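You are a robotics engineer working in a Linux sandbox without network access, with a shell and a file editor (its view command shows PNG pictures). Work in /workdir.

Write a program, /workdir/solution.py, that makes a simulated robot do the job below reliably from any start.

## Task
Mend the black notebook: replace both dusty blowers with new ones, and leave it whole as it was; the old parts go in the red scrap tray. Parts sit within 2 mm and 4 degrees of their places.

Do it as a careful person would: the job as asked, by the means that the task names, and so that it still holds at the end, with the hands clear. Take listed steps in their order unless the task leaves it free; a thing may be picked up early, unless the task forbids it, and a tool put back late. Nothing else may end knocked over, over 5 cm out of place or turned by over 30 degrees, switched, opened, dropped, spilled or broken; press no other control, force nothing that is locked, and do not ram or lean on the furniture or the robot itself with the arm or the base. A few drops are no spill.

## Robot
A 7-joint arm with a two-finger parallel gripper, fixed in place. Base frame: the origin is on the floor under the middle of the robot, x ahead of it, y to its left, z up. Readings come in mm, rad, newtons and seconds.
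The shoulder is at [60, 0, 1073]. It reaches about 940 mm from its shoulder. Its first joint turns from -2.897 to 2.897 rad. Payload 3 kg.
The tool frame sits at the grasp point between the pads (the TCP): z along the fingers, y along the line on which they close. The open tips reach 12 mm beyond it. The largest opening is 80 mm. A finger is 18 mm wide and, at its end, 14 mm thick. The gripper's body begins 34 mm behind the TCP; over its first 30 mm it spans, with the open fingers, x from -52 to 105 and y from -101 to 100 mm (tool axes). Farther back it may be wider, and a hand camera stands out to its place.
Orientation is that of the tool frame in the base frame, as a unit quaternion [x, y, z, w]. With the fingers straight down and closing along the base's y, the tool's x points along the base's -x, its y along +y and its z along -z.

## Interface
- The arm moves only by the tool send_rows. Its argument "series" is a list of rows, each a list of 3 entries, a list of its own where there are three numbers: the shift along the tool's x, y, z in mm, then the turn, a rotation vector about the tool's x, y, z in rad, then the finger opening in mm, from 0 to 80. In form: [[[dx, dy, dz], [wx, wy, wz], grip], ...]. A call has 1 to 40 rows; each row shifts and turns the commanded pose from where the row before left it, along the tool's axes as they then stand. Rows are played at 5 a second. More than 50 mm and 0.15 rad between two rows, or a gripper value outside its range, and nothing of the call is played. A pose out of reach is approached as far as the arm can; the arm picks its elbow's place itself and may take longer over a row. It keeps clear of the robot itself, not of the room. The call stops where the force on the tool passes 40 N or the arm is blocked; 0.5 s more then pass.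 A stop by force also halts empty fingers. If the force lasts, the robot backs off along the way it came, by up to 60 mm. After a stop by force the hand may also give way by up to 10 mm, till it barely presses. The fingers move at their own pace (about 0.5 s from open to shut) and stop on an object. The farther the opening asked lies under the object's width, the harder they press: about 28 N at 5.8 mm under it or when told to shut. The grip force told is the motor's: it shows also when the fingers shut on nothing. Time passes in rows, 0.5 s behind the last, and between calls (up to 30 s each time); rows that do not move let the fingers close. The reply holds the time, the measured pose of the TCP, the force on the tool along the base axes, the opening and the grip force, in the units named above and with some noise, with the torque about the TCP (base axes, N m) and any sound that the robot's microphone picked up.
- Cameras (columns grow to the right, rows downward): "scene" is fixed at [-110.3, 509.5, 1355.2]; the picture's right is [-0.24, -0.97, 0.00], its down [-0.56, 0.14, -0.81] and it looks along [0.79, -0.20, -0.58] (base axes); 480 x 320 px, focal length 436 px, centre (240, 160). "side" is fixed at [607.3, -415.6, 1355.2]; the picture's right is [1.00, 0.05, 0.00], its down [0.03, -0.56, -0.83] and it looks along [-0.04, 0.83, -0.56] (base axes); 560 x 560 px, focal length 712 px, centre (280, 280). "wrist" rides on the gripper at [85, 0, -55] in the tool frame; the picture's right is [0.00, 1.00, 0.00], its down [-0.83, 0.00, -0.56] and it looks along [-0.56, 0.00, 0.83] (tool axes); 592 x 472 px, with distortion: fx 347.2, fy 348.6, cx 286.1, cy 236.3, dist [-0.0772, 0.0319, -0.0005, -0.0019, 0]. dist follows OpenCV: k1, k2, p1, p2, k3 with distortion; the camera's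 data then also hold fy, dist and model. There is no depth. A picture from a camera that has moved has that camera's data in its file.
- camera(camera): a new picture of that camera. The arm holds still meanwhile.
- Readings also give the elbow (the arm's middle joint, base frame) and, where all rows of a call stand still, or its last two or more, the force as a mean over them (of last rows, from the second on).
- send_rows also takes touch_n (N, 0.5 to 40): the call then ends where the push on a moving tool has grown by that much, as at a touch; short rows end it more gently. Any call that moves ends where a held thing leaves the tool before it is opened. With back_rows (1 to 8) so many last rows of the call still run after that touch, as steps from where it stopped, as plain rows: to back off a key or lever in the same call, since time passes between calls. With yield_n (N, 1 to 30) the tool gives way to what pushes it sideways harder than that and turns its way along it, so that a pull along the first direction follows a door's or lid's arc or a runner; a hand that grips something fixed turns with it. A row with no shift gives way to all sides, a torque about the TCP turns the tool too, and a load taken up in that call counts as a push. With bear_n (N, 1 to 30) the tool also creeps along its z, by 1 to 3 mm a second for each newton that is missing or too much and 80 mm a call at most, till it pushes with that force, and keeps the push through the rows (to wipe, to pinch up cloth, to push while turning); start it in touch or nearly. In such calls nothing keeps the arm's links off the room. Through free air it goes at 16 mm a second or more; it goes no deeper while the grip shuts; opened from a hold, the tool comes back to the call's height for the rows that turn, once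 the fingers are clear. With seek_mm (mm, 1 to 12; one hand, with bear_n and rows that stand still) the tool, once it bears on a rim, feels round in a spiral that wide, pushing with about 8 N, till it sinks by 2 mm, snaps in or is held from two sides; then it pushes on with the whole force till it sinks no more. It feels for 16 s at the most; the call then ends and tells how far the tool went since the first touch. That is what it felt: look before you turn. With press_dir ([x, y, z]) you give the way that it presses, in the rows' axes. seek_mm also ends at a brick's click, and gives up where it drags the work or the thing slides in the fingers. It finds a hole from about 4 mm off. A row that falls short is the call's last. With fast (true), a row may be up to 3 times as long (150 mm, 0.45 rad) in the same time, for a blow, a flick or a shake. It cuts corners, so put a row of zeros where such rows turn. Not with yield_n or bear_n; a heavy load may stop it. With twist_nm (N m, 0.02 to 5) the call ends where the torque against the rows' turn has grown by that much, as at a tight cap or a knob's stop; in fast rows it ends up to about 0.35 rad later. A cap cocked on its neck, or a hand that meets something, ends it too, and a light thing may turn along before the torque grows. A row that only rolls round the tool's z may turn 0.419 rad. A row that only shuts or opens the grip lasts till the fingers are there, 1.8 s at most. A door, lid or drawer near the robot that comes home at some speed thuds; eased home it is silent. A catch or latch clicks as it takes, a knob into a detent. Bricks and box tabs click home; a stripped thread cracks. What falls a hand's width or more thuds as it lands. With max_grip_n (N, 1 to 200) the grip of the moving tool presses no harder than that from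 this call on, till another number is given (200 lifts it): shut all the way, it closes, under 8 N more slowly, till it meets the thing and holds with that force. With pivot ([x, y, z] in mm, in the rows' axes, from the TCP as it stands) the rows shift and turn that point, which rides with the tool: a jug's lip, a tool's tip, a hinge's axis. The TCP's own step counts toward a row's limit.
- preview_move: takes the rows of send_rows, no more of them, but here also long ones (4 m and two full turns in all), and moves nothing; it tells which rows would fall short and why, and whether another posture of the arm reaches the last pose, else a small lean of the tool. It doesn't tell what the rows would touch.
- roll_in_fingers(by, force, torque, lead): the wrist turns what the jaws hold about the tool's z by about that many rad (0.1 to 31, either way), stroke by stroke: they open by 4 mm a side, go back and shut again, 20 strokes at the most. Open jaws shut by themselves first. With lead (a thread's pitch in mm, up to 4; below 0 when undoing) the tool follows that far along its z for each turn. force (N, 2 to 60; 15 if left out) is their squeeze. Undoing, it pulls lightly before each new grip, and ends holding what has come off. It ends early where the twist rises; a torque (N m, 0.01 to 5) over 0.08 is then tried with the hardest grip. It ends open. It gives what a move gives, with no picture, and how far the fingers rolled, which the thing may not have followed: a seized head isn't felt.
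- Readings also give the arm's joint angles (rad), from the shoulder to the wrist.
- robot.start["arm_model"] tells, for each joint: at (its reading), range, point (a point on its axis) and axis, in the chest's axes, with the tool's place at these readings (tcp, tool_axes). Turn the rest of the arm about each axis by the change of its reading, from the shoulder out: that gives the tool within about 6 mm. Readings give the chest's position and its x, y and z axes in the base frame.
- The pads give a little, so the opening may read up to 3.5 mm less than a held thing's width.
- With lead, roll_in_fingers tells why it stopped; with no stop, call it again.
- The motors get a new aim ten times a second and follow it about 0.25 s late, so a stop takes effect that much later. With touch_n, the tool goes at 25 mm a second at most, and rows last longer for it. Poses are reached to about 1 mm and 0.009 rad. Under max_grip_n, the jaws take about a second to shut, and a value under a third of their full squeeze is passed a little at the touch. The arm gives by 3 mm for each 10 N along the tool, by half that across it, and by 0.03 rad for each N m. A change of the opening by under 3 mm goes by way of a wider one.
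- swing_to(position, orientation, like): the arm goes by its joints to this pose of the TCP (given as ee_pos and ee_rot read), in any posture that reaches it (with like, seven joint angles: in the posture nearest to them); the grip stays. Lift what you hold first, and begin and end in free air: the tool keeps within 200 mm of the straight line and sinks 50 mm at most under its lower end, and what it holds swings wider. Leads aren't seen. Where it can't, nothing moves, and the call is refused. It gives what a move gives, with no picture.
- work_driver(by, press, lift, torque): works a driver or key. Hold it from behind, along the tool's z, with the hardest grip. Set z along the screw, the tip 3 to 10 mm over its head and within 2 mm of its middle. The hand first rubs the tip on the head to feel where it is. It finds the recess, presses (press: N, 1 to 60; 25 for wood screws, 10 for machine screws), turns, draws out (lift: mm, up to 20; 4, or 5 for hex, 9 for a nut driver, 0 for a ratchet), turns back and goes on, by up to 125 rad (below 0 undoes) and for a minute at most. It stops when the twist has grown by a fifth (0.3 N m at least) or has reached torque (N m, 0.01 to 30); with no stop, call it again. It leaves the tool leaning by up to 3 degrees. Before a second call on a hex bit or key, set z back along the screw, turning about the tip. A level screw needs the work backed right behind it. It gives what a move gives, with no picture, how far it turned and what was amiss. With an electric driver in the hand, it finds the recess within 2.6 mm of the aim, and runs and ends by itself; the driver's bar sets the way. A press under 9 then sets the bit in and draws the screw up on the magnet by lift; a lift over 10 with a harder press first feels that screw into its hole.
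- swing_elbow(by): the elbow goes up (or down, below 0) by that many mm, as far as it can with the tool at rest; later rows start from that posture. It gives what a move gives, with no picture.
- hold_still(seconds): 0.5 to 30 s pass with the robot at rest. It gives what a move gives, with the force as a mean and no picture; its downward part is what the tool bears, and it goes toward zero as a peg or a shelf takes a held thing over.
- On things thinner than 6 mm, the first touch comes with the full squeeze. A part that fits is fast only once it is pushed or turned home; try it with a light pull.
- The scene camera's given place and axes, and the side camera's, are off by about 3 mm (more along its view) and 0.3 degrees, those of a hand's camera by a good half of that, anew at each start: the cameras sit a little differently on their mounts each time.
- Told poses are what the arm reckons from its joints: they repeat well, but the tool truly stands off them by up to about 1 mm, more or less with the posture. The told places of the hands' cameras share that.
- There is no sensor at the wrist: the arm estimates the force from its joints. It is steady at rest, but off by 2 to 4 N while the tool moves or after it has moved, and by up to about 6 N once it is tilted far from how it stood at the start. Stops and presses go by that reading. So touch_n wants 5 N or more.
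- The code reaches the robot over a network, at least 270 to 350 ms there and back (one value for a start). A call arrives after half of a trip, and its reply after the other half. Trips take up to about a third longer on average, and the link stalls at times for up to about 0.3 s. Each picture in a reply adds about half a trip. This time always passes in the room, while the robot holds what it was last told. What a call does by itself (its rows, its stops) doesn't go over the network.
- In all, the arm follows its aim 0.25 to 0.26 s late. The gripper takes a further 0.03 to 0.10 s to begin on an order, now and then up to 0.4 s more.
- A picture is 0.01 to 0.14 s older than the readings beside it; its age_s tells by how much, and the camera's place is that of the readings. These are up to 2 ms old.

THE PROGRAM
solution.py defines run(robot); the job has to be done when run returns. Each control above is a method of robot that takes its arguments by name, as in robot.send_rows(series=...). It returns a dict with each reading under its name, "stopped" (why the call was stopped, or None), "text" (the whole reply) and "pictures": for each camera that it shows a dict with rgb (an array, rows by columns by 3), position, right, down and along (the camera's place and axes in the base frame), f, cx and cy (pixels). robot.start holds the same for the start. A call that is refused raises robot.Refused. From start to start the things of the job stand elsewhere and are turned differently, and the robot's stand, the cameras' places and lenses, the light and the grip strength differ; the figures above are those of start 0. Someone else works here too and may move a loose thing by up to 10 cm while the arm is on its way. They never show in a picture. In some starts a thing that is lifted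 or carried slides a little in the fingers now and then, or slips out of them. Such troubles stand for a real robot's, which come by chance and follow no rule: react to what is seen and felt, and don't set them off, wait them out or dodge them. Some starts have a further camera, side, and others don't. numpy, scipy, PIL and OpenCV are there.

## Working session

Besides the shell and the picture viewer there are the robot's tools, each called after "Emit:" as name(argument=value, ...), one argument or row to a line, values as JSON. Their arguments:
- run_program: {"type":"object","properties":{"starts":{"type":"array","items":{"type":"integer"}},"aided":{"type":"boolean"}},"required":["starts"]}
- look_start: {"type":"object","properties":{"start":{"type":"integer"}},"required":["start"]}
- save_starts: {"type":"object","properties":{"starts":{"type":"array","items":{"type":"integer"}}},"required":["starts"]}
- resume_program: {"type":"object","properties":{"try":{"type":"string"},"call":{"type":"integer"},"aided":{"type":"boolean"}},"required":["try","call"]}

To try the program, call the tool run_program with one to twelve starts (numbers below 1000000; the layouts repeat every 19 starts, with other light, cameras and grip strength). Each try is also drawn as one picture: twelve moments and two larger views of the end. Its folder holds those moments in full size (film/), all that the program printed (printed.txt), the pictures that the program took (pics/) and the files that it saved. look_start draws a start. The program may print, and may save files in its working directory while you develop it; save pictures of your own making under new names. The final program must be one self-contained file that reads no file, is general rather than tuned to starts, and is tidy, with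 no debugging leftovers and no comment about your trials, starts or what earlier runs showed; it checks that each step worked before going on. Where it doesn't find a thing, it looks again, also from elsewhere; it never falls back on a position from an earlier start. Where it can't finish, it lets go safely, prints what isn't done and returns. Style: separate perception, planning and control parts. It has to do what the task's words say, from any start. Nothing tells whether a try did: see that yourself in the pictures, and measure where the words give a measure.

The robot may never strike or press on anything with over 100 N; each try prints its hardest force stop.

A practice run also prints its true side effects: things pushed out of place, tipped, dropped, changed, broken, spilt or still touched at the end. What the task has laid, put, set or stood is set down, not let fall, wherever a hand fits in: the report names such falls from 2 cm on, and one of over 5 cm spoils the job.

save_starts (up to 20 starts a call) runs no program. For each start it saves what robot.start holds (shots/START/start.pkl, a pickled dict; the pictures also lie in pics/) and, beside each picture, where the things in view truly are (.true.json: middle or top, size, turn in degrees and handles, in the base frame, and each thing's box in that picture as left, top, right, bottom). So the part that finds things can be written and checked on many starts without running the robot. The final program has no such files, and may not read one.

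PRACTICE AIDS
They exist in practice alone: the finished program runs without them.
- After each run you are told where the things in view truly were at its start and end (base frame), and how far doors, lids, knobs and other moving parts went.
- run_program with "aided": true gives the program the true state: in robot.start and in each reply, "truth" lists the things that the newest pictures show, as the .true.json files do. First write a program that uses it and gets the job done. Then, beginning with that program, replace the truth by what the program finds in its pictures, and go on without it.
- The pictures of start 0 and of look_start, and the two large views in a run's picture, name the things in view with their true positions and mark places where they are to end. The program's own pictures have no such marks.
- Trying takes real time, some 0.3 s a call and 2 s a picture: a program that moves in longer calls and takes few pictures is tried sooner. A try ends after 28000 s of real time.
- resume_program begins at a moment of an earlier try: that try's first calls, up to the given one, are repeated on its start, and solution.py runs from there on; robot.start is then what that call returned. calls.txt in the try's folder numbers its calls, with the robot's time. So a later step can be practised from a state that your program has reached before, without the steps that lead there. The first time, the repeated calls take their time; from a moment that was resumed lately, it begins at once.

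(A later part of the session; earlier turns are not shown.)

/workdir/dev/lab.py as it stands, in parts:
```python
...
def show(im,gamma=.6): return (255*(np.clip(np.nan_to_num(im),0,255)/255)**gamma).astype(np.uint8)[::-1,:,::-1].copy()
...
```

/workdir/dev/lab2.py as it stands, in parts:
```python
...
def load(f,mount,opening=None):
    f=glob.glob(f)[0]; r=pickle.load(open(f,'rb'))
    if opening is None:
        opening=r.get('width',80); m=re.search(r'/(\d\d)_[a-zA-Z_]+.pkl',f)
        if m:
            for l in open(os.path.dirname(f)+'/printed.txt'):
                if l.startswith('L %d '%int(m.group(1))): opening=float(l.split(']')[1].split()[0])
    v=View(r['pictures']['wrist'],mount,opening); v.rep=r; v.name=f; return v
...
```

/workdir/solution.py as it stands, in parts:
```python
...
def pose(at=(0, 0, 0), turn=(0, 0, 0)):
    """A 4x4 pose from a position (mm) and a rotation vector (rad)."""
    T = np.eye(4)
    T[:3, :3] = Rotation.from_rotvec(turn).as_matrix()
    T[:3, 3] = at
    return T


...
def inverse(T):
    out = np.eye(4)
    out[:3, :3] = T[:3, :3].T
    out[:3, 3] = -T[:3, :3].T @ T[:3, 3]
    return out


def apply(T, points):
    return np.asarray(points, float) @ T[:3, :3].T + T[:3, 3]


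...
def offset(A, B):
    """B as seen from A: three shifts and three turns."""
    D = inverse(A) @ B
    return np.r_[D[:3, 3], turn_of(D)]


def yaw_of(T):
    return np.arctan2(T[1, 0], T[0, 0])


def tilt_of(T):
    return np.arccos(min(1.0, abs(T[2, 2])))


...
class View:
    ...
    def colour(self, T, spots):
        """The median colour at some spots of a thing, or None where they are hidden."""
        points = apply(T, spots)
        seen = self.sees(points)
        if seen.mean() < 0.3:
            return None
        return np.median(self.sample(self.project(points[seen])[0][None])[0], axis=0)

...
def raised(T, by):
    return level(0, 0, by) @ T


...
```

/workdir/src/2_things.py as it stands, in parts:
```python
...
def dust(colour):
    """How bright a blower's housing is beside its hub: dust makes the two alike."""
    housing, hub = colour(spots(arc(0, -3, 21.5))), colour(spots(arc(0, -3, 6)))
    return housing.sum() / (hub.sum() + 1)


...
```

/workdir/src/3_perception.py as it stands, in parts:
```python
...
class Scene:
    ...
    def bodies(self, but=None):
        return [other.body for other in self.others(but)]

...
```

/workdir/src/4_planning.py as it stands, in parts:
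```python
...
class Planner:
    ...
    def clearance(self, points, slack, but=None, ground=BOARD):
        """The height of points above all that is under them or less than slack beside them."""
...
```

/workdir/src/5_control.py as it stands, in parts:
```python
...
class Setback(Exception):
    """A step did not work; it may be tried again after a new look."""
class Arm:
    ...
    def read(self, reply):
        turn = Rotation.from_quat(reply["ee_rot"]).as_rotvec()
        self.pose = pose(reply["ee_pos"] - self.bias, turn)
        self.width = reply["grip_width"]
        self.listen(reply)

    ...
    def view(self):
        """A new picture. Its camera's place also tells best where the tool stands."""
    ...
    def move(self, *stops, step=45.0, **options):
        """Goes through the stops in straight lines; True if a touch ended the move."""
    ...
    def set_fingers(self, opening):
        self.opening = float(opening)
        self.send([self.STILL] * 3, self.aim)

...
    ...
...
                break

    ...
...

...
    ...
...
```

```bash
        self.move(raised(self.aim, self.pose[2, 3] - self.aim[2, 3]), step=2.0)

    def feel_round(self):
        self.send([self.STILL] * 3, None, bear_n=12, seek_mm=3)


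# ======================================================================
# Control: looking at things and moving them
# ======================================================================


class Handler:
    """Finds parts and takes them to their goals. What does not work raises a Setback."""

    def __init__(self, arm, scene, planner):
        self.arm, self.scene, self.planner = arm, scene, planner
        self.load = None
        self.held = None

    def travel(self, end, opening=80.0):
        stops = self.planner.route(self.arm.aim, end, max(opening, self.arm.opening))
        self.arm.move(stops[0])
        self.arm.opening = float(opening)
        self.arm.move(*stops[1:])

    def look(self, tool, opening=80.0):
        self.travel(tool, opening)
        return self.arm.view()

    def find(self, thing):
        """Looks for a thing where it was, then from higher up and from elsewhere."""
        for tool, around, span in self.planner.search_round(thing):
            view = self.look(tool)
            if not thing.lost and self.scene.follow(view, thing):
                return view
            if self.scene.find(view, thing, around, span):
                return view
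        thing.lost = True
        raise Setback(f"the {thing.name} was not found")

    def confirm(self, view, thing):
        """Measures a thing again, which has to be about where it was."""
        was = thing.pose
        if not (self.scene.follow(view, thing) or self.scene.follow(view, thing, 5.0)):
            thing.lost = True
        if thing.lost or distance(was, thing.pose) > 12:
            raise Setback(f"the {thing.name} was not where it had been")

    def watch(self, holder=None):
        """Measures how the load sits in the fingers, and where its holder stands."""
        self.check_grip()
        view = self.arm.view()
        self.load.pose = view.tool @ self.held
        self.confirm(view, self.load)
        self.held = inverse(view.tool) @ self.load.pose
        if holder is not None and self.load is not self.scene.cover:
            self.confirm(view, holder)

    def check_grip(self):
        if abs(self.arm.width - self.load.kind.width + 0.5) > 4:
            raise Setback(f"the fingers do not hold the {self.load.name}")

    def reach_for(self, thing, grasp):
        """Brings the open fingers to just above their place at a part, looking on the way."""
        kind = thing.kind
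        self.confirm(self.look(raised(settled(thing.pose) @ grasp, kind.stand_off), kind.opening),
                     thing)
        if self.arm.move(raised(settled(thing.pose) @ grasp, 24), step=10, touch_n=12):
            raise Setback(f"something is in the way to the {thing.name}")
        self.confirm(self.arm.view(), thing)
        return settled(thing.pose) @ grasp

    def pick(self, thing, grasp):
        arm, tool = self.arm, self.reach_for(thing, grasp)
        thing.missed_grips += 1
        if arm.move(raised(tool, 16), tool, step=5, touch_n=7):
            if arm.pose[2, 3] - tool[2, 3] > 3.5:
                raise Setback(f"the fingers met something at the {thing.name}")
            arm.move(raised(arm.aim, 0.8))
        arm.set_fingers(0)
        self.load, self.held, thing.holder = thing, inverse(arm.pose) @ thing.pose, None
        self.check_grip()
        arm.move(raised(arm.aim, 8), step=2)
        self.watch()
        thing.missed_grips = 0

    def tool_for(self, goal, above=0.0):
        return raised(goal.pose @ inverse(self.held), above)

    def put(self, goal):
        """Carries the load to its goal, sets it down or presses it home, and lets it go."""
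        thing = self.load
        self.arm.move(*self.planner.carry(self.arm.aim, self.tool_for(goal), thing, self.held),
                      step=18)
        self.watch(goal.holder)
        if goal.is_seat:
            self.seat(goal)
        else:
            end = self.tool_for(goal)
            self.arm.move(raised(end, self.arm.aim[2, 3] - end[2, 3]))
            self.lower(end[2, 3])
        self.release(thing.kind.stand_off)
        if goal.is_seat and not self.arm.snapped:
            raise Setback(f"the {thing.name} came loose again")
        self.confirm(self.arm.view(), thing)
        if not goal.is_met(thing):
            raise Setback(f"the {thing.name} does not lie where it should")
        thing.holder = goal.holder

    def lower(self, height):
        """Goes down till the load rests. A touch above the expected height is tried again."""
        for force in (6, 10):
            aim = self.arm.aim
            self.arm.move(raised(aim, height - 12 - aim[2, 3]), step=3, touch_n=force)
            if self.arm.pose[2, 3] < height + 3:
                break

    def seat(self, goal):
        """Presses the load into its seat till it snaps, feeling round for it if need be."""
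        arm = self.arm
        arm.snapped = False
        for _ in range(3):
            arm.move(self.tool_for(goal, max(8, arm.aim[2, 3] - self.tool_for(goal)[2, 3])))
            arm.move(self.tool_for(goal, 8), step=4, touch_n=8)
            self.watch(goal.holder)
            arm.move(self.tool_for(goal, 7), self.tool_for(goal, -6), step=2, touch_n=7)
            if not arm.snapped and arm.pose[2, 3] > self.tool_for(goal)[2, 3] + 2:
                arm.feel_round()
            arm.press(3.5)
            if not arm.snapped:
                arm.press(7)
            if arm.snapped:
                return
            arm.move(raised(arm.aim, 8), step=2)
            self.watch(goal.holder)
        raise Setback(f"the {self.load.name} did not snap into its seat")

    def release(self, rise):
        thing, self.load = self.load, None
        thing.pose = self.arm.pose @ self.held
        self.arm.set_fingers(thing.kind.opening)
        self.arm.move(raised(self.arm.aim, 20), step=7)
        self.arm.move(raised(self.arm.aim, rise - 20))

    def let_go(self):
        """Sets down what the fingers still hold, right where it is, and lifts the hand clear."""
        thing, arm = self.load, self.arm
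        if thing is None:
            return
        thing.lost = True
        thing.pose = arm.pose @ self.held
        if arm.width > thing.kind.width - 6 and arm.holds():
            under = self.planner.clearance(apply(thing.pose, thing.kind.shape.underside), 0,
                                           thing, TABLE)
            self.lower(arm.pose[2, 3] - under)
        self.release(40)

    def bring(self, thing, goals, stages=()):
        """Takes a part to one of the goals. Where no grip suits both ends, the part is first
        set down at a stage, to be gripped anew."""
        for lost in (goals[0].holder, thing):
            if lost is not None and lost.lost:
                self.find(lost)
        plans = self.planner.plans(thing, goals)
        if plans[0].lack > 0.5:
            handy = [stage for stage in stages if self.planner.is_handy(stage.pose)
                     and self.planner.is_free(thing, stage.pose)]
            detours = self.planner.plans(thing, handy or self.planner.parking(thing))
            if detours and detours[0].lack < plans[0].lack - 0.5:
                self.carry_out(thing, detours)
                plans = self.planner.plans(thing, goals)
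        self.carry_out(thing, plans)

    def carry_out(self, thing, plans):
        plan = plans[min(thing.missed_grips // 2, len(plans) - 1)]
        self.pick(thing, plan.grasp)
        self.put(plan.goal)


# ======================================================================
# Control: the job
# ======================================================================


class Job:
    """The steps of the repair. Each can be begun again after a setback."""

    TRIES = 10

    def __init__(self, robot):
        self.robot = robot
        self.arm, self.scene = Arm(robot), Scene()
        self.planner = Planner(self.scene, self.arm.kinematics)
        self.handler = Handler(self.arm, self.scene, self.planner)
        self.stands = []
        self.cover_seat = None

    def steps(self):
        return [("find the notebook", self.find_notebook),
                ("find the tray and the new blowers", self.survey),
                ("take the cover off", self.lay_cover_aside),
                ("look into the notebook", self.look_inside),
                ("take the heat pipe out", self.lay_pipe_aside),
                ("scrap the first dusty blower", partial(self.scrap, 0)),
                ("scrap the second dusty blower", partial(self.scrap, 1)),
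                ("fit the first new blower", partial(self.fit_blower, 0)),
                ("fit the second new blower", partial(self.fit_blower, 1)),
                ("put the heat pipe back", self.fit_pipe),
                ("put the cover back", self.fit_cover),
                ("check the scrap tray", self.check_tray)]

    def insist(self, step):
        for tries_left in reversed(range(self.TRIES)):
            try:
                return step()
            except Setback:
                with suppress(Setback):
                    self.handler.let_go()
                if not tries_left:
                    raise

    def find_notebook(self):
        """Looks at the likely places in the fixed cameras' pictures, then all round the robot."""
        kinematics = self.arm.kinematics
        plane = level(*kinematics.shoulder[:2], 755)
        places = [place for name, picture in self.robot.start["pictures"].items() if name != "wrist"
                  for place in dark_on_blue(View(picture), plane, 900)[:1]]
        places += [plane @ level(0, 0, 0, way) @ level(550, 0, 0) for way in np.arange(-3, 4) * 0.5]
        self.arm.move(raised(self.arm.aim, max(0, 1050 - self.arm.aim[2, 3])))
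        for place in places:
            radius = np.clip(kinematics.radius(place) - 70, 330, 700)
            self.arm.move(hand(plane @ level(0, 0, 0, kinematics.bearing(place)), (radius, 0, 295), np.pi))
            T = search(self.arm.view(), COVER, place, np.arange(725, 801, 15), 170)
            if T is not None:
                faces_robot = apply(inverse(T), kinematics.shoulder)[1] > 0
                self.scene.set_bench(flat(T) @ level(0, 0, 0, np.pi * faces_robot))
                return self.calibrate()
        raise Setback("the notebook was not found")

    def calibrate(self):
        """Finds how the wrist camera sits from views of the cover and a touch of its plate."""
        arm, scene, cover = self.arm, self.scene, self.scene.cover
        views, poses, T = [], [], cover.pose
        for tool in self.planner.calibration_round():
            views.append(self.handler.look(tool))
            T = fit(views[-1], COVER.shape, flat(T), (4, 4, 4, 0.006, 0.006, 0.012))
            if likeness(views[-1], COVER, T) < LIKE_ENOUGH:
                raise Setback("the cover was not where it had been")
            poses.append(T)
        mount, place, misfit = solve_mount(views, poses)
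        if misfit > 2.5:
            raise Setback("the views of the cover do not agree")
        arm.mount = mount
        scene.set_bench(place)
        tool = self.handler.reach_for(cover, hand(np.eye(4), (0, 0, TIP)))
        self.handler.lower(tool[2, 3] + 2)
        self.handler.confirm(arm.view(), cover)
        gap = apply(inverse(cover.pose) @ arm.pose, (0, 0, TIP))
        arm.move(raised(arm.aim, 20), step=7)
        if np.linalg.norm(gap[:2]) > 4 or abs(gap[2]) > 9:
            raise Setback("the fingers did not touch the cover's plate")
        arm.shift_mount(-gap[2])
        scene.set_bench(raised(place, gap[2]))

    def survey(self):
        """Maps the table on both sides of the notebook, and finds the tray and the new blowers."""
        scene = self.scene
        wanted = [scene.tray, *scene.new]
        for count, (x, y) in enumerate([(-380, -45), (300, -45), (300, 40), (420, -45), (200, -45)]):
            if count > 1 and all(thing.pose is not None for thing in wanted):
                break
            place = scene.bench @ level(x, y, 0)
            for tool in self.planner.lookouts(place, 230)[:1]:
                view = self.handler.look(tool)
                scene.map_clutter(view)
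                for thing in wanted:
                    if thing.pose is None:
                        scene.find(view, thing, place, 170)
        for thing in wanted:
            if thing.pose is None:
                raise Setback(f"a {thing.name} was not found")
        scene.new.sort(key=lambda blower: self.arm.kinematics.radius(blower.pose))
        self.stands = [Goal(flat(blower.pose)) for blower in scene.new]

    def lay_aside(self, thing, spared=None):
        if thing.lost:
            self.handler.find(thing)
        goals = self.planner.parking(thing, spared)
        if not goals:
            raise Setback(f"there is no room for the {thing.name}")
        self.handler.bring(thing, goals)

    def lay_cover_aside(self):
        self.lay_aside(self.scene.cover, *self.planner.parking(self.scene.pipe))

    def lay_pipe_aside(self):
        self.lay_aside(self.scene.pipe)

    def look_inside(self):
        scene = self.scene
        scene.case.lost = True
        self.handler.find(scene.case)
        half_turned = abs(offset(scene.bench, scene.case.pose)[5]) > np.pi / 2
        self.cover_seat = Goal(level(0, 0, 0, np.pi * half_turned), scene.case)
        for thing, seat in zip([scene.pipe, *scene.old], [PIPE_SEAT, *BLOWER_SEATS]):
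            thing.pose, thing.holder = scene.case.pose @ seat, scene.case

    def scrap(self, index):
        blower = self.scene.old[index]
        self.handler.bring(blower, self.planner.tray_places(blower))

    def fit_blower(self, index):
        seat = Goal(BLOWER_SEATS[index], self.scene.case)
        self.handler.bring(self.scene.new[index], [seat], self.stands)

    def fit_pipe(self):
        self.handler.bring(self.scene.pipe, [Goal(PIPE_SEAT, self.scene.case)])

    def fit_cover(self):
        """The held cover hides the notebook, which is therefore measured just before."""
        scene, handler = self.scene, self.handler
        if scene.cover.lost:
            handler.find(scene.cover)
        if distance(scene.cover.pose, scene.case.pose) < 200:
            self.lay_aside(scene.cover)
        handler.find(scene.case)
        handler.confirm(handler.look(hand(self.cover_seat.pose, (30, 0, 90))), scene.case)
        handler.bring(scene.cover, [self.cover_seat])

    def check_tray(self):
        scene = self.scene
        view = self.handler.find(scene.tray)
        for index, blower in enumerate(scene.old):
            if not scene.follow(view, blower, 4.0):
                self.handler.find(blower)
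            if not self.planner.tray_places(blower)[0].is_met(blower):
                self.scrap(index)

    def withdraw(self):
        with suppress(Setback):
            self.handler.let_go()
        with suppress(Setback):
            if self.scene.bench is not None:
                rise = self.scene.bench[2, 3] + 200 - self.arm.aim[2, 3]
                self.arm.move(raised(self.arm.aim, max(0, rise)))


def run(robot):
    job = Job(robot)
    steps = job.steps()
    try:
        while steps:
            job.insist(steps[0][1])
            steps.pop(0)
    except Setback as setback:
        print(f"Stopped: {setback}. Not done: {'; '.join(name for name, _ in steps)}.")
    job.withdraw()
EOF
sed -i 's/^from dataclasses import dataclass/from contextlib import suppress\nfrom dataclasses import dataclass\nfrom functools import partial/' src/1_geometry.py
grep -h "STOP\|left the" runs/008_start{2,10}/printed.txt | cut -c1-250; grep -n -B3 -A3 "left the" runs/008_start2/printed.txt | cut -c1-200 | head -40
```

```text
STOP stopped in row 10: the held thing left the tool; the commanded pose is now the measured one
STOP stopped in row 15: the held thing left the tool; the commanded pose is now the measured one
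STOP stopped in row 11: the held thing left the tool; the commanded pose is now the measured one
7-L 6 grip_bot [  0.3  -0.1 775. ] 43.7 new [240  60 744] 0/0; new [340  60 744] 0/0; bot [  0   0 765] 0/0; bla [  0   3 748] 0/0; blu [115 -10 729] 0/0; red [290 -75 746] 0/0
8-    heard: pop
9-L 7 lift_bot [  0.3   0.4 801.2] 43.7 new [240  60 744] 0/0; new [340  60 744] 0/0; bot [  0   1 791] 0/0; bla [  0   3 748] 0/0; blu [115 -10 729] 0/0; red [290 -75 746] 0/0
10:STOP stopped in row 10: the held thing left the tool; the commanded pose is now the measured one
11-L 8 carried_bot [-245.9  -25.6  799.9] 0.0 new [240  60 744] 0/0; new [340  60 744] 0/0; bot [-116  -10  768] 0/0; bla [  0   3 748] 0/0; blu [115 -10 729] 0/0
12-L 9 over_bot [-436.   -42.5  747.5] 0.0 new [240  60 744] 0/0; new [340  60 744] 0/0; bot [-116  -10  768] 0/0; bla [  0   3 748] 0/0
13-go [450. 360. 728.] -> [451.6 355.7 732.5] [ 1.6 -4.3  0. ] [-6.  3. -6.] stopped in r [-1.2, -1.0, 4.0] 0.0 20.4
```

```bash
cd /workdir; python3 - <<'EOF'
p='src/5_control.py'; s=open(p).read()
a=s.index('    def let_go(self):'); b=s.index('    def bring(self')
s=s[:a]+'''    def let_go(self):
        """Sets down what the fingers still hold, right where it is, and lifts the hand clear."""
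        thing, arm = self.load, self.arm
        if thing is None:
            return
        thing.lost = True
        with suppress(Setback):
            arm.set_fingers(0)
            if arm.width > 2:
                underside = apply(arm.pose @ self.held, thing.kind.shape.underside)
                self.lower(arm.pose[2, 3] - self.planner.clearance(underside, 0, thing, TABLE))
        if arm.width > 2:
            self.release(40)
        else:
            self.load, thing.pose = None, arm.pose @ self.held
            arm.move(raised(arm.aim, 40), step=10)

'''+s[b:]
open(p,'w').write(s)
EOF
cat > dev/spy.py <<'EOF'


# ---- development only: logging ----
import pickle as _pk, time as _tm, traceback as _tb
_LOG=open('log.txt','w'); _REC=[]; _S={'call':0,'job':None,'truth':None,'clock':0,'set':[]}
np.set_printoptions(suppress=True,linewidth=200,precision=1)
_MM=np.array([1,1,1,1e3,1e3,1e3])
def _log(*a): print('%3d'%_S['call'],*a,file=_LOG,flush=True)
def _b(T):
    j=_S['job']; B=j.scene.bench if j and j.scene.bench is not None else np.eye(4)
    return offset(B,T)*_MM
def _bt(T):
    j=_S['job']; B=j.scene.bench if j and j.scene.bench is not None else np.eye(4)
    D=inverse(B)@T; return np.r_[D[:3,3],np.degrees(yaw_of(D)),np.degrees(tilt_of(D))]
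class _Robot:
    def __init__(s,r): s.r=r; s.start=r.start; s.Refused=r.Refused
    def camera(s,**k):
        _S['call']+=1; rep=s.r.camera(**k); _S['truth']=rep.get('truth'); _S['pic']=_S['call']; return rep
    def send_rows(s,series,**k):
        _S['call']+=1; rep=s.r.send_rows(series=series,**k); _S['clock']=rep['clock']
        T=pose(rep['ee_pos'],Rotation.from_quat(rep['ee_rot']).as_rotvec())
        extra=[l for l in rep['text'].splitlines() if 'heard' in l]
        if 'seek_mm' in k: extra=[rep['text'].replace('\n',' | ')]
        _log(' mv',len(series),k or '',_bt(T),'w',rep['grip_width'],'F',np.array(rep['contact_force']),(rep['stopped'] or '')[:90],*extra)
        return rep
def _wrap(cls,name):
    def deco(f):
        old=getattr(cls,name); setattr(cls,name,lambda *a,**k:f(old,*a,**k))
    return deco
_lik=likeness
def likeness(*a):
    _S['lik']=_lik(*a); return _S['lik']
def _rec(what,sc,view,thing,was,scr,ok,**k):
    _REC.append(dict(what=what,pic=_S['pic'],name=thing.name,idx=sc.things.index(thing),was=was,now=thing.pose,ok=ok,screens=scr,mount=_S['job'].arm.mount,width=_S['job'].arm.width,lik=_S.get('lik'),bench=sc.bench,truth=_S['truth'],**k))
@_wrap(Scene,'follow')
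def _(old,sc,view,thing,play=2.0):
    was=thing.pose; scr=sc.bodies(thing); ok=old(sc,view,thing,play); _rec('follow',sc,view,thing,was,scr,ok,play=play)
    d=''
    if ok and thing.kind.width==54: d='dust %.2f'%dust(lambda own:view.colour(apply(thing.pose,own),scr))
    _log('SEE' if ok else 'NOT',thing.name,'%.2f'%_S['lik'],_bt(thing.pose),'d',offset(was,thing.pose)*_MM,d); return ok
@_wrap(Scene,'find')
def _(old,sc,view,thing,around,span):
    was=thing.pose; scr=sc.bodies(thing); t=_tm.process_time(); ok=old(sc,view,thing,around,span)
    if ok: likeness(view,thing.kind,thing.pose,scr)
    _rec('find',sc,view,thing,was,scr,ok,around=around,span=span)
    _log('FOUND' if ok else 'NOTFOUND',thing.name,*(('%.2f'%_S['lik'],_bt(thing.pose)) if ok else ()),'%.1fs'%(_tm.process_time()-t)); return ok
@_wrap(Planner,'plans')
def _(old,p,thing,goals):
    r=old(p,thing,goals)
    if r: _log('PLAN',thing.name,'lack %.1f cost %.2f'%(r[0].lack,r[0].cost),'from',_bt(thing.pose@r[0].grasp),'to',_bt(r[0].goal.pose@r[0].grasp))
    return r
@_wrap(Arm,'shift_mount')
def _(old,a,d):
    old(a,d); _log('MOUNT dz %.2f'%d,offset(np.eye(4),a.mount)*_MM,'bias',a.bias)
_sm=solve_mount
def solve_mount(v,p):
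    r=_sm(v,p); _log('CALIB misfit %.2f'%r[2],offset(np.eye(4),r[0])*_MM); return r
def _sinit(s,m):
    Exception.__init__(s,m); _log('SETBACK',m); _S['set'].append('%d %s'%(_S['call'],m[:60]))
Setback.__init__=_sinit
@_wrap(Job,'insist')
def _(old,j,step):
    _S['job']=j; _log('STEP',getattr(step,'func',step).__name__,'t=%.0f'%_S['clock']); return old(j,step)
_run=run
def run(robot):
    try: _run(_Robot(robot))
    except Exception: print(_tb.format_exc()[-900:])
    _pk.dump(_REC,open('rec.pkl','wb'))
    print('calls',_S['call'],'setbacks',_S['set'])
EOF
cat > dev/build.sh <<'EOF'
#!/bin/sh
# usage: dev/build.sh [extra dev files...]; with none, the clean program
cd /workdir; cat src/[1-9]_*.py > solution.py
for f in "$@"; do cat dev/$f.py >> solution.py; done
python3 -m py_compile solution.py && wc -l solution.py
EOF
chmod +x dev/build.sh; dev/build.sh spy; ls runs/008_start0/pics | head -5; df -h /workdir | tail -1; python3 -m pyflakes solution.py 2>&1 | head
```

```text
1488 solution.py
000_scene.json
000_scene.png
000_side.json
000_side.png
000_wrist.json
/dev/vda        252G  2.1G   80G   3% /
python3.13: No module named pyflakes
```

Emit:
run_program(
  starts=[0],
)

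```text
start 0: the program ran to its end; ended at 358 s after 196 calls; force stops 0; side effects: none; picture: runs/011_start0/film.png
truly, at the start (base frame, mm): new blower middle [725.0, 273.0, 744.0], turned -45.0 degrees; new blower middle [795.0, 202.0, 744.0], turned -45.0 degrees; bottom cover middle [512.0, 400.0, 765.0], turned -45.0 degrees; scrap top [665.0, 142.0, 738.0], turned -45.0 degrees; red scrap tray middle [665.0, 142.0, 746.0], turned -45.0 degrees; blue work board middle [587.0, 311.0, 729.0], turned -45.0 degrees; black notebook middle [515.0, 402.0, 748.0], turned -45.0 degrees
truly, at the end (base frame, mm): new blower middle [470.0, 496.0, 750.0], turned -45.0 degrees; new blower middle [609.0, 358.0, 750.0], turned -45.0 degrees; bottom cover middle [510.0, 397.0, 765.0], turned -45.0 degrees; dusty blower middle [634.0, 175.0, 743.0], turned -134.0 degrees; dusty blower middle [695.0, 112.0, 743.0], turned -45.0 degrees; scrap top [665.0, 142.0, 738.0], turned -45.0 degrees; red scrap tray middle [665.0, 142.0, 746.0], turned -45.0 degrees; blue work board middle [587.0, 311.0, 729.0], turned -45.0 degrees; solid state drive middle [898.0, -21.0, 727.0], turned -47.0 degrees; black notebook middle [512.0, 400.0, 748.0], turned -45.0 degrees; laptop battery middle [863.0, -113.0, 728.0], turned -44.0 degrees; computer mouse middle [893.0, 386.0, 741.0], turned -49.0 degrees
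truly, parts that move: laptop lid turns from 0 (shut) to 130 (open) degrees: -0 at the start, -0 to -0 on the way, -0 at the end
calls 196 setbacks ['149 the heat pipe came loose again']
```

```bash
cd /workdir; cat > dev/show.sh <<'EOF'
#!/bin/sh
# usage: show.sh RUN from to  : compact log
awk -v a=${2:-0} -v b=${3:-9999} '$1>=a && $1<=b' /workdir/runs/$1/log.txt | sed -e 's/  */ /g; s/\[ /[/g; s/ \]/]/g; s/stopped in row [0-9]*: /STOP /; s/the push on the tool.*asked/touch/' | cut -c1-${4:-170}
EOF
chmod +x dev/show.sh; dev/show.sh 011_start0 0 60; ls runs/011_start0/pics | head -12
```

```text
 0 STEP find_notebook t=0
 1 mv 6 [476.4 344.5 1050.8 -140.4 0.1] w 80.0 F [-0.9 -1.2 0.9] 
 3 mv 4 [0.3 -19.3 139.6 -89.9 0.3] w 80.0 F [0.5 -0.5 1.2] 
 5 mv 3 [80.4 -19.7 100.3 -89.8 0.1] w 80.0 F [0. 0.1 0.1] 
 7 mv 5 [-79.6 -19.3 100.1 -90. 0.3] w 80.0 F [-0.7 -0.5 -0.3] 
 9 mv 13 [-39.4 0.4 100.5 179.9 0.2] w 80.0 F [0.3 -0.8 0.8] 
 11 mv 25 [41.1 0.2 100.4 -0.2 0.3] w 80.0 F [-1. -1.1 1.] 
 12 CALIB misfit 0.39 [0.9 -0.1 0.2 -0.8 -0.7 0.2]
 13 mv 2 [0.6 -0.1 116.6 -0.2 0.2] w 55.0 F [1.4 -2.1 0.5] 
 14 SEE cover 0.72 [0. 0.5 0.3 -0. 0.] d [0. 0.5 0.3 0.4 -0.6 -0.1] 
 15 mv 9 {'touch_n': 12} [0.7 0.3 35.9 -0.2 0.1] w 55.0 F [0. -0.4 1.7] 
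 16 SEE cover 0.70 [-0.2 0.1 -0. -0. 0.1] d [-0.2 -0.4 -0.3 0. 2.3 -0.4] 
 17 mv 12 {'touch_n': 6} [0.2 0.4 14.1 -0.2 0.1] w 55.0 F [-0.6 -0.3 1.6] STOP the force on the tool changed by as much as was asked; the commanded po
 18 SEE cover 0.65 [-0.1 0.3 0.1 -0. 0.1] d [0. 0.2 0.2 0.1 0.7 -0.2] 
 19 mv 3 [0.8 0.5 34.1 -0.2 0.1] w 55.0 F [0. -0.5 -0.8] 
 19 MOUNT dz -2.15 [0.9 1.1 -1.6 -0.8 -0.7 0.2] bias [0.4 -0.3 -0.1]
 19 STEP survey t=36
 20 mv 1 [0.6 0.8 37.1 -0.2 0.1] w 55.0 F [-0.1 0.1 -1.3] 
 21 mv 13 [-379. -99.1 228.3 -90. 0.2] w 80.0 F [1.1 -1.1 -0.2] 
 22 NOTFOUND scrap tray 2.1s
 22 NOTFOUND new blower 2.5s
 22 NOTFOUND new blower 2.5s
 23 mv 17 [300.8 -98. 230.1 -89.7 0.1] w 80.0 F [0.2 0.1 0.] 
 24 FOUND scrap tray 0.93 [290.3 -74.8 -3.7 -0.1 0.] 2.3s
 24 FOUND new blower 0.83 [239.9 62.4 -13.9 -0.5 0.7] 2.4s
 24 FOUND new blower 0.80 [340.9 62.7 -14.1 -0.2 1.4] 2.3s
 24 STEP lay_cover_aside t=52
 24 PLAN cover lack 0.0 cost 0.34 from [0. 0. 13.3 -0. 0.] to [-440. -40. -25.7 -0. 0.]
 25 mv 13 [-0.1 0.7 117.6 0. 0.5] w 55.0 F [0.6 -1.3 1.] 
 26 SEE cover 0.71 [0.1 0.2 0.1 -0. 0.1] d [0.1 0.2 0.1 0.2 -1.1 -0.3] 
 27 mv 9 {'touch_n': 12} [1.2 0.5 36.6 -0.1 0.3] w 55.0 F [0.3 -1.3 0.8] 
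 28 SEE cover 0.76 [-0.1 0.1 0.2 -0. 0.1] d [-0.2 -0.1 0.1 0.2 2. 0.2] 
 29 mv 6 {'touch_n': 7} [1. 0.6 12.4 -0.2 0.3] w 55.0 F [0.2 -0.9 2.1] 
 30 mv 3 [0.9 0.3 12.7 -0.2 0.2] w 43.7 F [-0.1 -0.4 3.8] 
 31 mv 4 [0.6 0.8 20.6 -0.2 0.2] w 43.7 F [0.1 -1.2 -2.4] heard: pop
 32 SEE cover 0.70 [-0.4 0.9 7.9 -0.1 0.2] d [-0. -0. 0.1 1.4 -0.6 -2.5] 
 33 mv 32 [-437.2 -40.4 -5.6 -0.2 0.3] w 43.7 F [-0.3 0.4 -0.6] 
 34 SEE cover 0.63 [-438.4 -40.6 -18.5 -0.1 0.1] d [-0. 0.1 -0.1 -1.4 -0. 0.5] 
 35 mv 1 [-437.5 -40.6 -5.8 -0.2 0.2] w 43.7 F [0.6 0. -0.4] 
 36 mv 11 {'touch_n': 6} [-438.1 -39.8 -26.6 -0.2 0.2] w 43.7 F [0. -0.4 -0.3] STOP the force on the tool changed by as much as was asked; the commanded po
 37 mv 3 [-438.2 -40. -26.6 -0.2 0.2] w 54.7 F [0.8 -0.7 1.1] 
 38 mv 3 [-438.4 -40. -6.6 -0.2 0.2] w 54.7 F [0.8 -0.9 -0.4] 
 39 mv 2 [-438.1 -40.8 77.8 -0.2 0.2] w 54.7 F [-0.5 -0.1 0.] 
 40 SEE cover 0.80 [-439.4 -40.2 -39.2 -0.3 0.1] d [-0.2 -0.3 0.1 -1.1 0.4 -2.5] 
 40 STEP look_inside t=90
 41 mv 13 [0.2 -26.9 174.9 -90. 0.2] w 79.8 F [-1.2 0.5 0.1] 
 42 FOUND notebook 0.81 [0.3 -0.1 0.1 -0.1 0.] 5.6s
 42 STEP lay_pipe_aside t=94
 42 PLAN heat pipe lack 0.0 cost 0.43 from [0.3 41.9 0.1 -0.1 0.] to [-244.1 -40. -24.8 -90. 0.]
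 43 mv 13 [-0.2 42.3 90.4 0.4 0.1] w 44.6 F [0.2 -1. -0.1] 
 44 SEE heat pipe 0.86 [-0.2 41.7 -3.4 -0. 0.1] d [-0.5 -0.2 0.2 1.3 0. 1.2] 
 45 mv 7 {'touch_n': 12} [-0. 42.5 24.9 0.2 0.1] w 44.6 F [-1.2 -1.1 2.] 
 46 SEE heat pipe 0.87 [0.2 41.9 -3.3 -0. 0.1] d [0.4 0.2 0.1 -0.3 1.5 -0.1] 
 47 mv 6 {'touch_n': 7} [0.8 42.8 0.6 0.2 0.1] w 44.6 F [-0.3 -0.5 2.] 
 48 mv 3 [0.8 42.2 0.6 0.2 0.2] w 33.8 F [1.9 -0.1 1.8] 
 49 mv 4 [1. 42.1 8.6 0.2 0.1] w 33.8 F [-0.1 -0.5 -2.] heard: pop
 50 SEE heat pipe 0.84 [0.2 42.1 4.3 -0. 0.2] d [0.1 0.1 -0.1 2. -1.4 0.6] 
 51 mv 20 [-243.7 -39.2 -4. -89.5 0.2] w 33.6 F [0.8 -1. -0.8] 
 52 SEE heat pipe 0.73 [-244.2 -39.7 -11.7 -89.5 0.5] d [0.1 -0. -2.8 -9.9 -0.6 2.8] 
 53 mv 1 [-244. -39.1 -4.4 -90. 0.3] w 33.6 F [0.4 -0.8 0.4] 
 54 mv 10 {'touch_n': 6} [-243.5 -39.2 -20.9 -90. 0.3] w 33.6 F [0.5 0.7 1.] STOP the force on the tool changed by as much as was asked; the commanded pos
 55 mv 3 [-243.5 -39.4 -20.9 -90. 0.3] w 44.6 F [0.6 -0.8 -0.4] 
 56 mv 3 [-243.8 -39.2 -0.1 -90. 0.3] w 44.6 F [1.2 -0.2 -1.] 
 57 mv 2 [-243.3 -39.3 69.7 -90. 0.3] w 44.6 F [0.3 0. -0.3] 
 58 SEE heat pipe 0.82 [-244.5 -39.3 -29.9 -90.1 4.] d [-0.2 -0.8 -1.9 71.6 -3.2 -0.7] 
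 58 STEP scrap t=128
 58 PLAN dusty blower lack 0.0 cost 0.33 from [-97.7 42. -0.8 -0.1 0.] to [248.3 -74.7 -7.3 -90.1 0.]
 59 mv 13 [-97.2 41.9 64.3 -0.1 0.3] w 64.6 F [0.2 -1.4 0.7] 
 60 SEE dusty blower 0.84 [-98.2 41.7 -6.1 0.2 1.1] d [-0.5 -0.3 0.1 -16.8 7.7 4.2] dust 0.81
000_scene.json
000_scene.png
000_side.json
000_side.png
000_wrist.json
000_wrist.png
002_wrist.json
002_wrist.png
005_wrist.json
005_wrist.png
007_wrist.json
007_wrist.png
```

```bash
cd /workdir; dev/show.sh 011_start0 100 196 140
```

```text
100 SEE new blower 0.84 [-97.9 41.8 2.5 -0.2 0.4] d [-0.1 0. -0.1 3.7 3.1 -2.6] dust 0.46
100 SEE notebook 0.80 [0.1 -0.1 0.5 -0.1 0.] d [-0.1 0. 0.4 0. 0. 0.3] 
101 mv 1 [-97.6 41.4 8.9 -0.1 1.1] w 52.9 F [-0.3 -1.5 0.9] 
102 mv 1 {'touch_n': 8} [-97.6 41.4 9. -0.1 1.1] w 52.9 F [-0.4 -1.8 0.9] 
103 SEE new blower 0.84 [-97.9 41.6 3.5 -0.3 0.4] d [0. -0. 0. 1.2 -0.3 -1.3] dust 0.44
103 SEE notebook 0.79 [0.1 -0.3 0.7 -0.1 0.] d [-0. -0.1 0.1 0. 0. 0.2] 
104 mv 8 {'touch_n': 7} [-97.7 41.4 -0.8 0.4 0.9] w 52.9 F [0.4 -1. 2.5] STOP the force on the tool changed by as much as was asked; the com
105 mv 4 [-97.7 41.4 -0.8 0.4 0.9] w 52.9 F [-2.1 -4. 8.9] 
106 mv 2 [-97.7 41.4 -0.8 0.4 0.9] w 52.9 F [-0.2 -0.8 1.1] 
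107 mv 3 [-97.9 41.4 -0.7 0.4 1.2] w 65.1 F [-0.2 -0.4 1.] 
108 mv 3 [-98.4 41.2 18.9 0.4 1.2] w 65.1 F [0. -0.5 -1.5] 
109 mv 1 [-98. 40.8 63.2 0.4 1.2] w 65.1 F [-0.2 -1.1 -0.2] 
110 SEE new blower 0.85 [-98.3 41.8 -6.1 0.7 0.8] d [-0.2 0.3 0. -13.3 2.2 8.6] dust 0.25
110 STEP fit_blower t=217
110 PLAN new blower lack 0.0 cost 0.27 from [340.8 62.6 -8.7 -0.2 1.4] to [98.2 41.7 -0.2 -0.1 0.]
111 mv 11 [341. 61.5 56.4 -0.2 0.2] w 65.1 F [0.3 -0.5 0.3] 
112 SEE new blower 0.83 [340. 60.4 -11.5 0.1 0.6] d [-0.9 -2.2 2.6 -21.5 28.1 4.6] dust 0.33
113 mv 4 {'touch_n': 12} [340.5 60.3 19.1 -0.3 0.1] w 65.1 F [0.1 -0.2 1.4] 
114 SEE new blower 0.82 [340.2 60.2 -11.3 0.1 0.4] d [0.2 -0.2 0.2 -1. -4.6 0.8] dust 0.32
115 mv 6 {'touch_n': 7} [340.6 60.1 -5.1 0.2 0.1] w 65.1 F [-0.2 -0.1 1.6] 
116 mv 3 [340.4 60.3 -5.7 0.2 0.1] w 52.9 F [0.3 -0.7 0.3] 
117 mv 4 [339.8 60.3 2.1 0.2 0.1] w 52.9 F [-0.4 -0.6 -1.9] 
118 SEE new blower 0.77 [339.8 60.5 -3.4 0.2 0.8] d [-0.1 0.1 0.1 -8. -2.1 2.] dust 0.26
119 mv 19 [98.3 41.3 23.8 0.2 0.7] w 52.9 F [0.5 -1.8 -0.9] 
120 SEE new blower 0.83 [98. 41.3 17.9 0.1 0.3] d [-0.1 0. -0.1 1.5 1.7 -1.7] dust 0.48
120 SEE notebook 0.79 [0.3 -0.2 0.5 0. 0.] d [0.2 0.1 -0.2 0. 0. 1.6] 
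121 mv 1 [99.5 41.9 23.5 0.2 0.5] w 52.9 F [0.9 -1. 0.4] 
122 mv 4 {'touch_n': 8} [99.4 41.7 7.8 0.2 0.5] w 52.9 F [0.1 0.4 1.] 
123 SEE new blower 0.86 [98.9 41.7 2.1 0.1 0.3] d [0.1 -0. 0.1 -0.6 -0.3 0.6] dust 0.48
123 SEE notebook 0.76 [0.7 -0.1 0.6 0.1 0.] d [0.4 0.1 0.2 0. 0. 0.3] 
124 mv 8 {'touch_n': 7} [98.3 42.2 1.9 0.1 0.6] w 52.9 F [-0.7 -0.4 -1.] STOP the force on the tool changed by as much as was asked; the com
125 mv 4 [98.4 42.3 0.4 0.3 0.5] w 52.9 F [-3.7 0.7 3.4] 
126 mv 1 [98.1 41.9 -0.5 0.3 0.4] w 52.9 F [-1. 1.3 -1.9] heard: snap
127 mv 3 [99. 42.4 0.4 0.3 0.9] w 64.9 F [-0.4 0.3 0.5] 
128 mv 3 [99.2 42. 20.1 0.3 0.9] w 64.9 F [0. -0.8 -1.4] 
129 mv 1 [99.9 41.2 65.3 0.3 0.9] w 64.9 F [-0.8 -0.7 -0.9] 
130 SEE new blower 0.84 [97.7 41.8 -6.4 0.1 0.9] d [-0.1 -0.1 -0.2 -2.9 11.4 -1.9] dust 0.43
130 STEP fit_pipe t=248
130 PLAN heat pipe lack 0.0 cost 0.50 from [-244.8 -39.3 -26.2 -90.1 4.] to [0.6 41.9 0.6 0.1 0.]
131 mv 13 [-244.2 -38.4 64.6 -90.3 4.] w 44.9 F [0.7 -1.5 0.] 
132 SEE heat pipe 0.74 [-244.7 -39. -30.2 -90.1 4.1] d [-0.3 -0.1 -0.3 1.2 1.7 -0.3] 
133 mv 7 {'touch_n': 12} [-244.7 -38.6 -2.7 -90. 3.9] w 44.9 F [-0.2 -0.3 0.7] 
134 SEE heat pipe 0.80 [-244.6 -39.3 -30. -90. 4.] d [0.3 0.1 0.3 -1.3 0.8 0.6] 
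135 mv 6 {'touch_n': 7} [-244.5 -39. -26.8 -90.1 4.2] w 44.9 F [0.6 -0.9 0.3] 
136 mv 3 [-244.7 -39. -26.4 -90.1 4.2] w 33.6 F [0.8 -0.7 0.6] 
137 mv 4 [-244.7 -39.2 -18.7 -90.1 4.1] w 33.6 F [0.4 -1.4 -2.] 
138 SEE heat pipe 0.73 [-245. -39.5 -22.2 -90. 4.] d [0. -0.1 0.1 -0.1 -0.5 -1.] 
139 mv 20 [1.3 41.9 23.8 -0.2 0.5] w 33.6 F [-0.1 -0.1 -0.2] 
140 SEE heat pipe 0.85 [1. 41.5 19.9 -0.5 0.2] d [-0.1 -0. 0.1 0. 0.1 -1.] 
140 SEE notebook 0.80 [-0.1 -0.4 0.3 0.1 0.] d [-0.8 -0.4 -0.4 0. 0. 0.1] 
141 mv 1 [0.1 42. 23.7 0.2 0.5] w 33.6 F [-0.5 -0.9 -0.2] 
142 mv 4 {'touch_n': 8} [0.5 41.8 8.3 0. 0.5] w 33.6 F [-0.5 -0.4 0.9] 
143 SEE heat pipe 0.87 [-0.3 41.9 4.9 0. 0.2] d [0.1 -0. -0. 1.5 -0.1 0.1] 
143 SEE notebook 0.76 [-0.1 -0.2 0.4 0. 0.] d [-0. 0.2 0.1 0. 0. -0.3] 
144 mv 8 {'touch_n': 7} [0.2 41.8 0.1 0.2 0.2] w 33.8 F [-1.9 -3. 3.9] STOP the force on the tool changed by as much as was asked; the comma
145 mv 4 [0.2 41.8 0.1 0.2 0.3] w 33.8 F [-1.1 -2.8 6.1] 
146 mv 2 [0.2 41.8 0.1 0.2 0.3] w 33.8 F [0.5 0.2 -0.7] 
147 mv 3 [0.2 41.8 0.1 0.2 0.3] w 44.6 F [0.4 -1.3 1.1] heard: pop
148 mv 3 [-0. 41.7 19.5 0.2 0.3] w 44.6 F [0.2 -0.7 -0.8] 
149 mv 2 [0.5 41.9 89.2 0.2 0.3] w 44.6 F [1. 0.4 -1.2] 
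149 SETBACK the heat pipe came loose again
149 PLAN heat pipe lack 0.0 cost 0.08 from [-0.4 41.6 0.3 0.1 0.1] to [-0.1 41.8 0.4 0. 0.]
150 mv 1 [0.8 41.8 90. 0.2 0.3] w 44.6 F [-0.8 -1.7 0.] 
151 SEE heat pipe 0.86 [-0.2 39. -3.4 -0. 0.] d [0.2 -2.7 0.1 -2.5 -0.7 -2.2] 
152 mv 7 {'touch_n': 12} [0.4 39.6 24. 0.2 0.2] w 44.6 F [1. -2.1 0.7] 
153 SEE heat pipe 0.89 [-0.2 39. -3.4 -0. 0.2] d [-0. 0. -0.1 -1.9 1.9 0.] 
154 mv 6 {'touch_n': 7} [-0.2 38.7 -0. 0.2 0.2] w 44.6 F [-0.4 -0.6 1.1] 
155 mv 3 [-0.2 39.1 0.1 0.2 0.3] w 33.6 F [-0.8 1.9 1.6] heard: snap
156 mv 4 [0.5 39.3 8.3 0.2 0.3] w 33.6 F [0.7 -1.1 -2.2] heard: pop
157 SEE heat pipe 0.88 [0.5 38.9 4.7 -0. 0.6] d [-0.2 0.1 -0.2 -0.5 2.4 0.9] 
158 mv 2 [-0.2 41.6 22.8 -0.1 0.5] w 33.6 F [1.1 -1.3 -0.5] 
159 SEE heat pipe 0.86 [-0.5 41.5 20. -0.2 0.3] d [0. 0. 0.1 2.6 -0.7 -0.] 
159 SEE notebook 0.76 [-0.1 -3.2 0.3 0. 0.] d [-0. -3. -0. 0. 0. -0.7] 
160 mv 1 [-0.2 39.4 23.5 -0.1 0.5] w 33.6 F [0.2 -0.6 -1.1] 
161 mv 4 {'touch_n': 8} [0.3 38.7 8. -0.1 0.5] w 33.6 F [0.2 -0.6 -0.4] 
162 SEE heat pipe 0.86 [-0.1 38.7 4.5 -0.2 0.3] d [0. -0. -0. 0.2 -0.2 0.] 
162 SEE notebook 0.75 [-0.1 -3.3 0.3 0. 0.] d [-0. -0. -0. 0. 0. 0.1] 
163 mv 8 {'touch_n': 7} [-0.2 38.9 -0. 0.4 0.5] w 33.8 F [1.3 -1.5 2.4] STOP the force on the tool changed by as much as was asked; the comm
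164 mv 4 [-0.2 38.9 -0. 0.4 0.5] w 33.8 F [-0.9 -2. 4.5] 
165 mv 2 [-0.2 38.9 -0. 0.4 0.5] w 33.8 F [2.6 0.6 -1.7] 
166 mv 3 [-0.2 38.9 -0. 0.4 0.5] w 44.6 F [0. -0.5 -0.1] 
167 mv 3 [-0.3 38.7 19.9 0.4 0.5] w 44.6 F [-0.5 -0.9 0.7] 
168 mv 2 [-0. 39.3 90.3 0.4 0.5] w 44.6 F [0.1 -1.3 -0.7] 
169 SEE heat pipe 0.86 [-0.5 38.6 -3.4 0.3 0.3] d [-0.1 -0.1 0. 2.2 -0.8 0.9] 
169 STEP fit_cover t=308
170 mv 13 [-0.2 -31.8 174.6 -90.3 0.3] w 79.8 F [0.7 -0.5 -1.4] 
171 SEE notebook 0.86 [-0.4 -3.5 0.1 -0.1 0.] d [-0.2 -0.2 -0.2 0. 0. -1.8] 
172 mv 13 [29.9 -3. 90.2 -0.2 0.] w 79.8 F [0.5 -0.6 1.4] 
173 SEE notebook 0.86 [-0.3 -3.4 0.6 0. 0.] d [0. 0.1 0.5 0. 0. 2.] 
173 PLAN cover lack 0.0 cost 0.34 from [-439.4 -40.2 -25.9 -0.3 0.1] to [-0.3 -3.4 13.9 0. 0.]
174 mv 12 [-438.7 -39.6 79.2 -0.4 0.1] w 54.7 F [2.2 -1.1 -0.4] 
175 SEE cover 0.80 [-439.2 -39.9 -39.4 -0.3 0.] d [0.2 0.3 -0.2 0.1 -0.2 -0.1] 
176 mv 9 {'touch_n': 12} [-439.1 -40.1 -2.1 -0.3 0.] w 54.7 F [-0.1 -1.8 1.] 
177 SEE cover 0.68 [-439.1 -40. -39.4 -0.3 0.1] d [0.1 -0.1 0. 0.5 0.7 -0.1] 
178 mv 6 {'touch_n': 7} [-439. -40.3 -26.6 0.2 0.1] w 54.7 F [1. 0.5 1.8] 
179 mv 3 [-438.9 -40.1 -26.4 0. 0.] w 43.7 F [0.4 -0.7 0.1] 
180 mv 4 [-438.6 -40.3 -18.1 0.2 0.1] w 43.7 F [-0.3 -2.2 -2.1] 
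181 SEE cover 0.64 [-438.9 -40.6 -31.2 -0.2 0.2] d [0.2 -0.3 0.2 0.3 1.5 -1.] 
182 mv 32 [-1.1 -3.9 23.7 0.2 0.5] w 43.7 F [-0.3 0.3 -0.6] 
183 SEE cover 0.66 [-0.9 -4.2 11.6 -0.3 0.4] d [0.1 -0.1 0.1 -0.3 -0.6 -0.3] 
184 mv 1 [-0.8 -3.9 23.3 0.2 0.5] w 43.7 F [0.3 -0.1 -1.] 
185 mv 1 {'touch_n': 8} [0. -3.8 21.7 0.6 0.5] w 43.7 F [-0.2 -1.3 -0.4] 
186 SEE cover 0.68 [0.1 -3.8 9.2 0.2 0.3] d [-0. -0. -0. 1.5 -0.5 -0.1] 
187 mv 8 {'touch_n': 7} [-0.3 -3.3 12.7 0.4 0.2] w 43.7 F [0. -2.8 0.8] STOP the force on the tool changed by as much as was asked; the comm
188 mv 4 [-0.3 -3.3 12.8 0.3 0.2] w 43.7 F [-2.3 -3.6 3.9] 
189 mv 2 [-0.3 -3.3 12.7 0.3 0.2] w 43.7 F [0.5 0.4 -3.8] 
190 mv 3 [-0.2 -3.3 13.7 0.3 0.2] w 54.7 F [-0.6 0.3 0.6] 
191 mv 3 [-0.3 -2.9 33.5 0.3 0.2] w 54.7 F [1. -0.2 -1.7] 
192 mv 2 [-0.8 -3.1 118.7 0.3 0.2] w 54.7 F [0.3 -0.6 -1.3] 
193 SEE cover 0.75 [-0.3 -3.4 0.1 -0. 0.] d [-0.1 0.1 0. -0.3 0. 1.5] 
193 STEP check_tray t=351
194 mv 13 [290.8 -102.6 174.9 -90.3 0.3] w 79.8 F [0.7 0.4 1.] 
195 SEE scrap tray 0.90 [290.3 -75. -3.7 -0. 0.] d [-0.1 -0.2 0.3 0. 0. -0.3] 
195 SEE dusty blower 0.88 [245.3 -73.6 -11.2 -88.8 2.1] d [-0.2 0.3 0.4 -27.4 1.6 -6.6] dust 0.84
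195 SEE dusty blower 0.83 [333.1 -74.3 -12.3 -0.7 2.5] d [0.2 -0.1 -0.8 31.5 -48.1 -11.3] dust 0.84
196 mv 1 [290.5 -102.6 200. -90.1 0.1] w 79.8 F [1.1 -2.4 -0.8] 
```

```bash
cd /workdir; python3 - <<'EOF'
import pickle,numpy as np
R=pickle.load(open('runs/011_start0/rec.pkl','rb'))
print([ (r['pic'],round(r['bench'][2,3],2)) for r in R[:6]])
EOF
grep -h "heard" runs/011_start0/log.txt | awk '{print $1,$NF}' | tr '\n' ';'; grep -h "^ 17 mv" runs/011_start0/log.txt; for n in 0 3 5 8; do grep -v '^L' runs/008_start$n/printed.txt | grep "^grip 45" | tail -1; done; ls runs/011_start0/pics | grep png | sed -n '40,60p' | tr '\n' ' '; sed -n 140,152p runs/011_start0/calls.txt | tr '\n' ';'
```

```text
[(14, np.float64(758.97)), (16, np.float64(758.97)), (18, np.float64(758.97)), (22, np.float64(761.12)), (22, np.float64(761.12)), (22, np.float64(761.12))]
31 pop;49 pop;65 pop;81 pop;104 snap;126 snap;144 snap;147 pop;155 snap;156 pop;163 snap;187 snap;grip 45.5 0.0 [-0.03, -0.74, 0.65] [541.7 430.4 763.4] [ 0.   0.7 -0.5] [-11.   9.   1.]
grip 45.6 0.1 [1.1, 0.52, 0.89] [167.6 470.5 735.8] [ 1.7  0.1 -0.3] [-3.  3. -6.]
grip 45.6 0.0 [-1.52, 1.42, 0.93] [130.5 587.9 764.1] [0.5 0.9 0.1] [-4.  0.  2.]
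grip 45.6 0.2 [-0.92, 0.72, 0.49] [487.2 -30.7 767.3] [ 0.2 -0.7 -0.2] [ 0.  3. -6.]
127_wrist.png 135_wrist.png 137_wrist.png 139_wrist.png 144_wrist.png 146_wrist.png 149_wrist.png 157_wrist.png 159_wrist.png 162_wrist.png 166_wrist.png 168_wrist.png 172_wrist.png 180_wrist.png 183_wrist.png 187_wrist.png 189_wrist.png 192_wrist.png 200_wrist.png 202_wrist.png 204_wrist.png 140 268.3 s camera;141 269.6 s send_rows;142 271.2 s send_rows;143 271.5 s camera;144 274.1 s send_rows;145 275.7 s send_rows;146 276.9 s send_rows;147 278.6 s send_rows;148 280.0 s send_rows;149 281.2 s send_rows;150 282.5 s send_rows;151 282.8 s camera;152 286.5 s send_rows;
```

```bash
cd /workdir; cat > dev/x1.py <<'EOF'

def run(robot):
    import pickle
    out=[]
    def shot():
        r=robot.camera(camera='wrist'); out.append(r['pictures']['wrist']); 
        print([(t['name'],t['centre']) for t in r.get('truth',[]) if t['name'] in('heat pipe','black notebook')])
    print(robot.start['text']); shot()
    for g in (37,41,45):
        r=robot.send_rows(series=[[[0,0,0],[0,0,0],g]]*3); print(g,r['ee_pos'],r['contact_force'],r['grip_width'],r['gripper_force'],[l for l in r['text'].splitlines() if 'heard' in l]); shot()
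    pickle.dump(out,open('o.pkl','wb'))
EOF
dev/build.sh x1
```

```text
1430 solution.py
```

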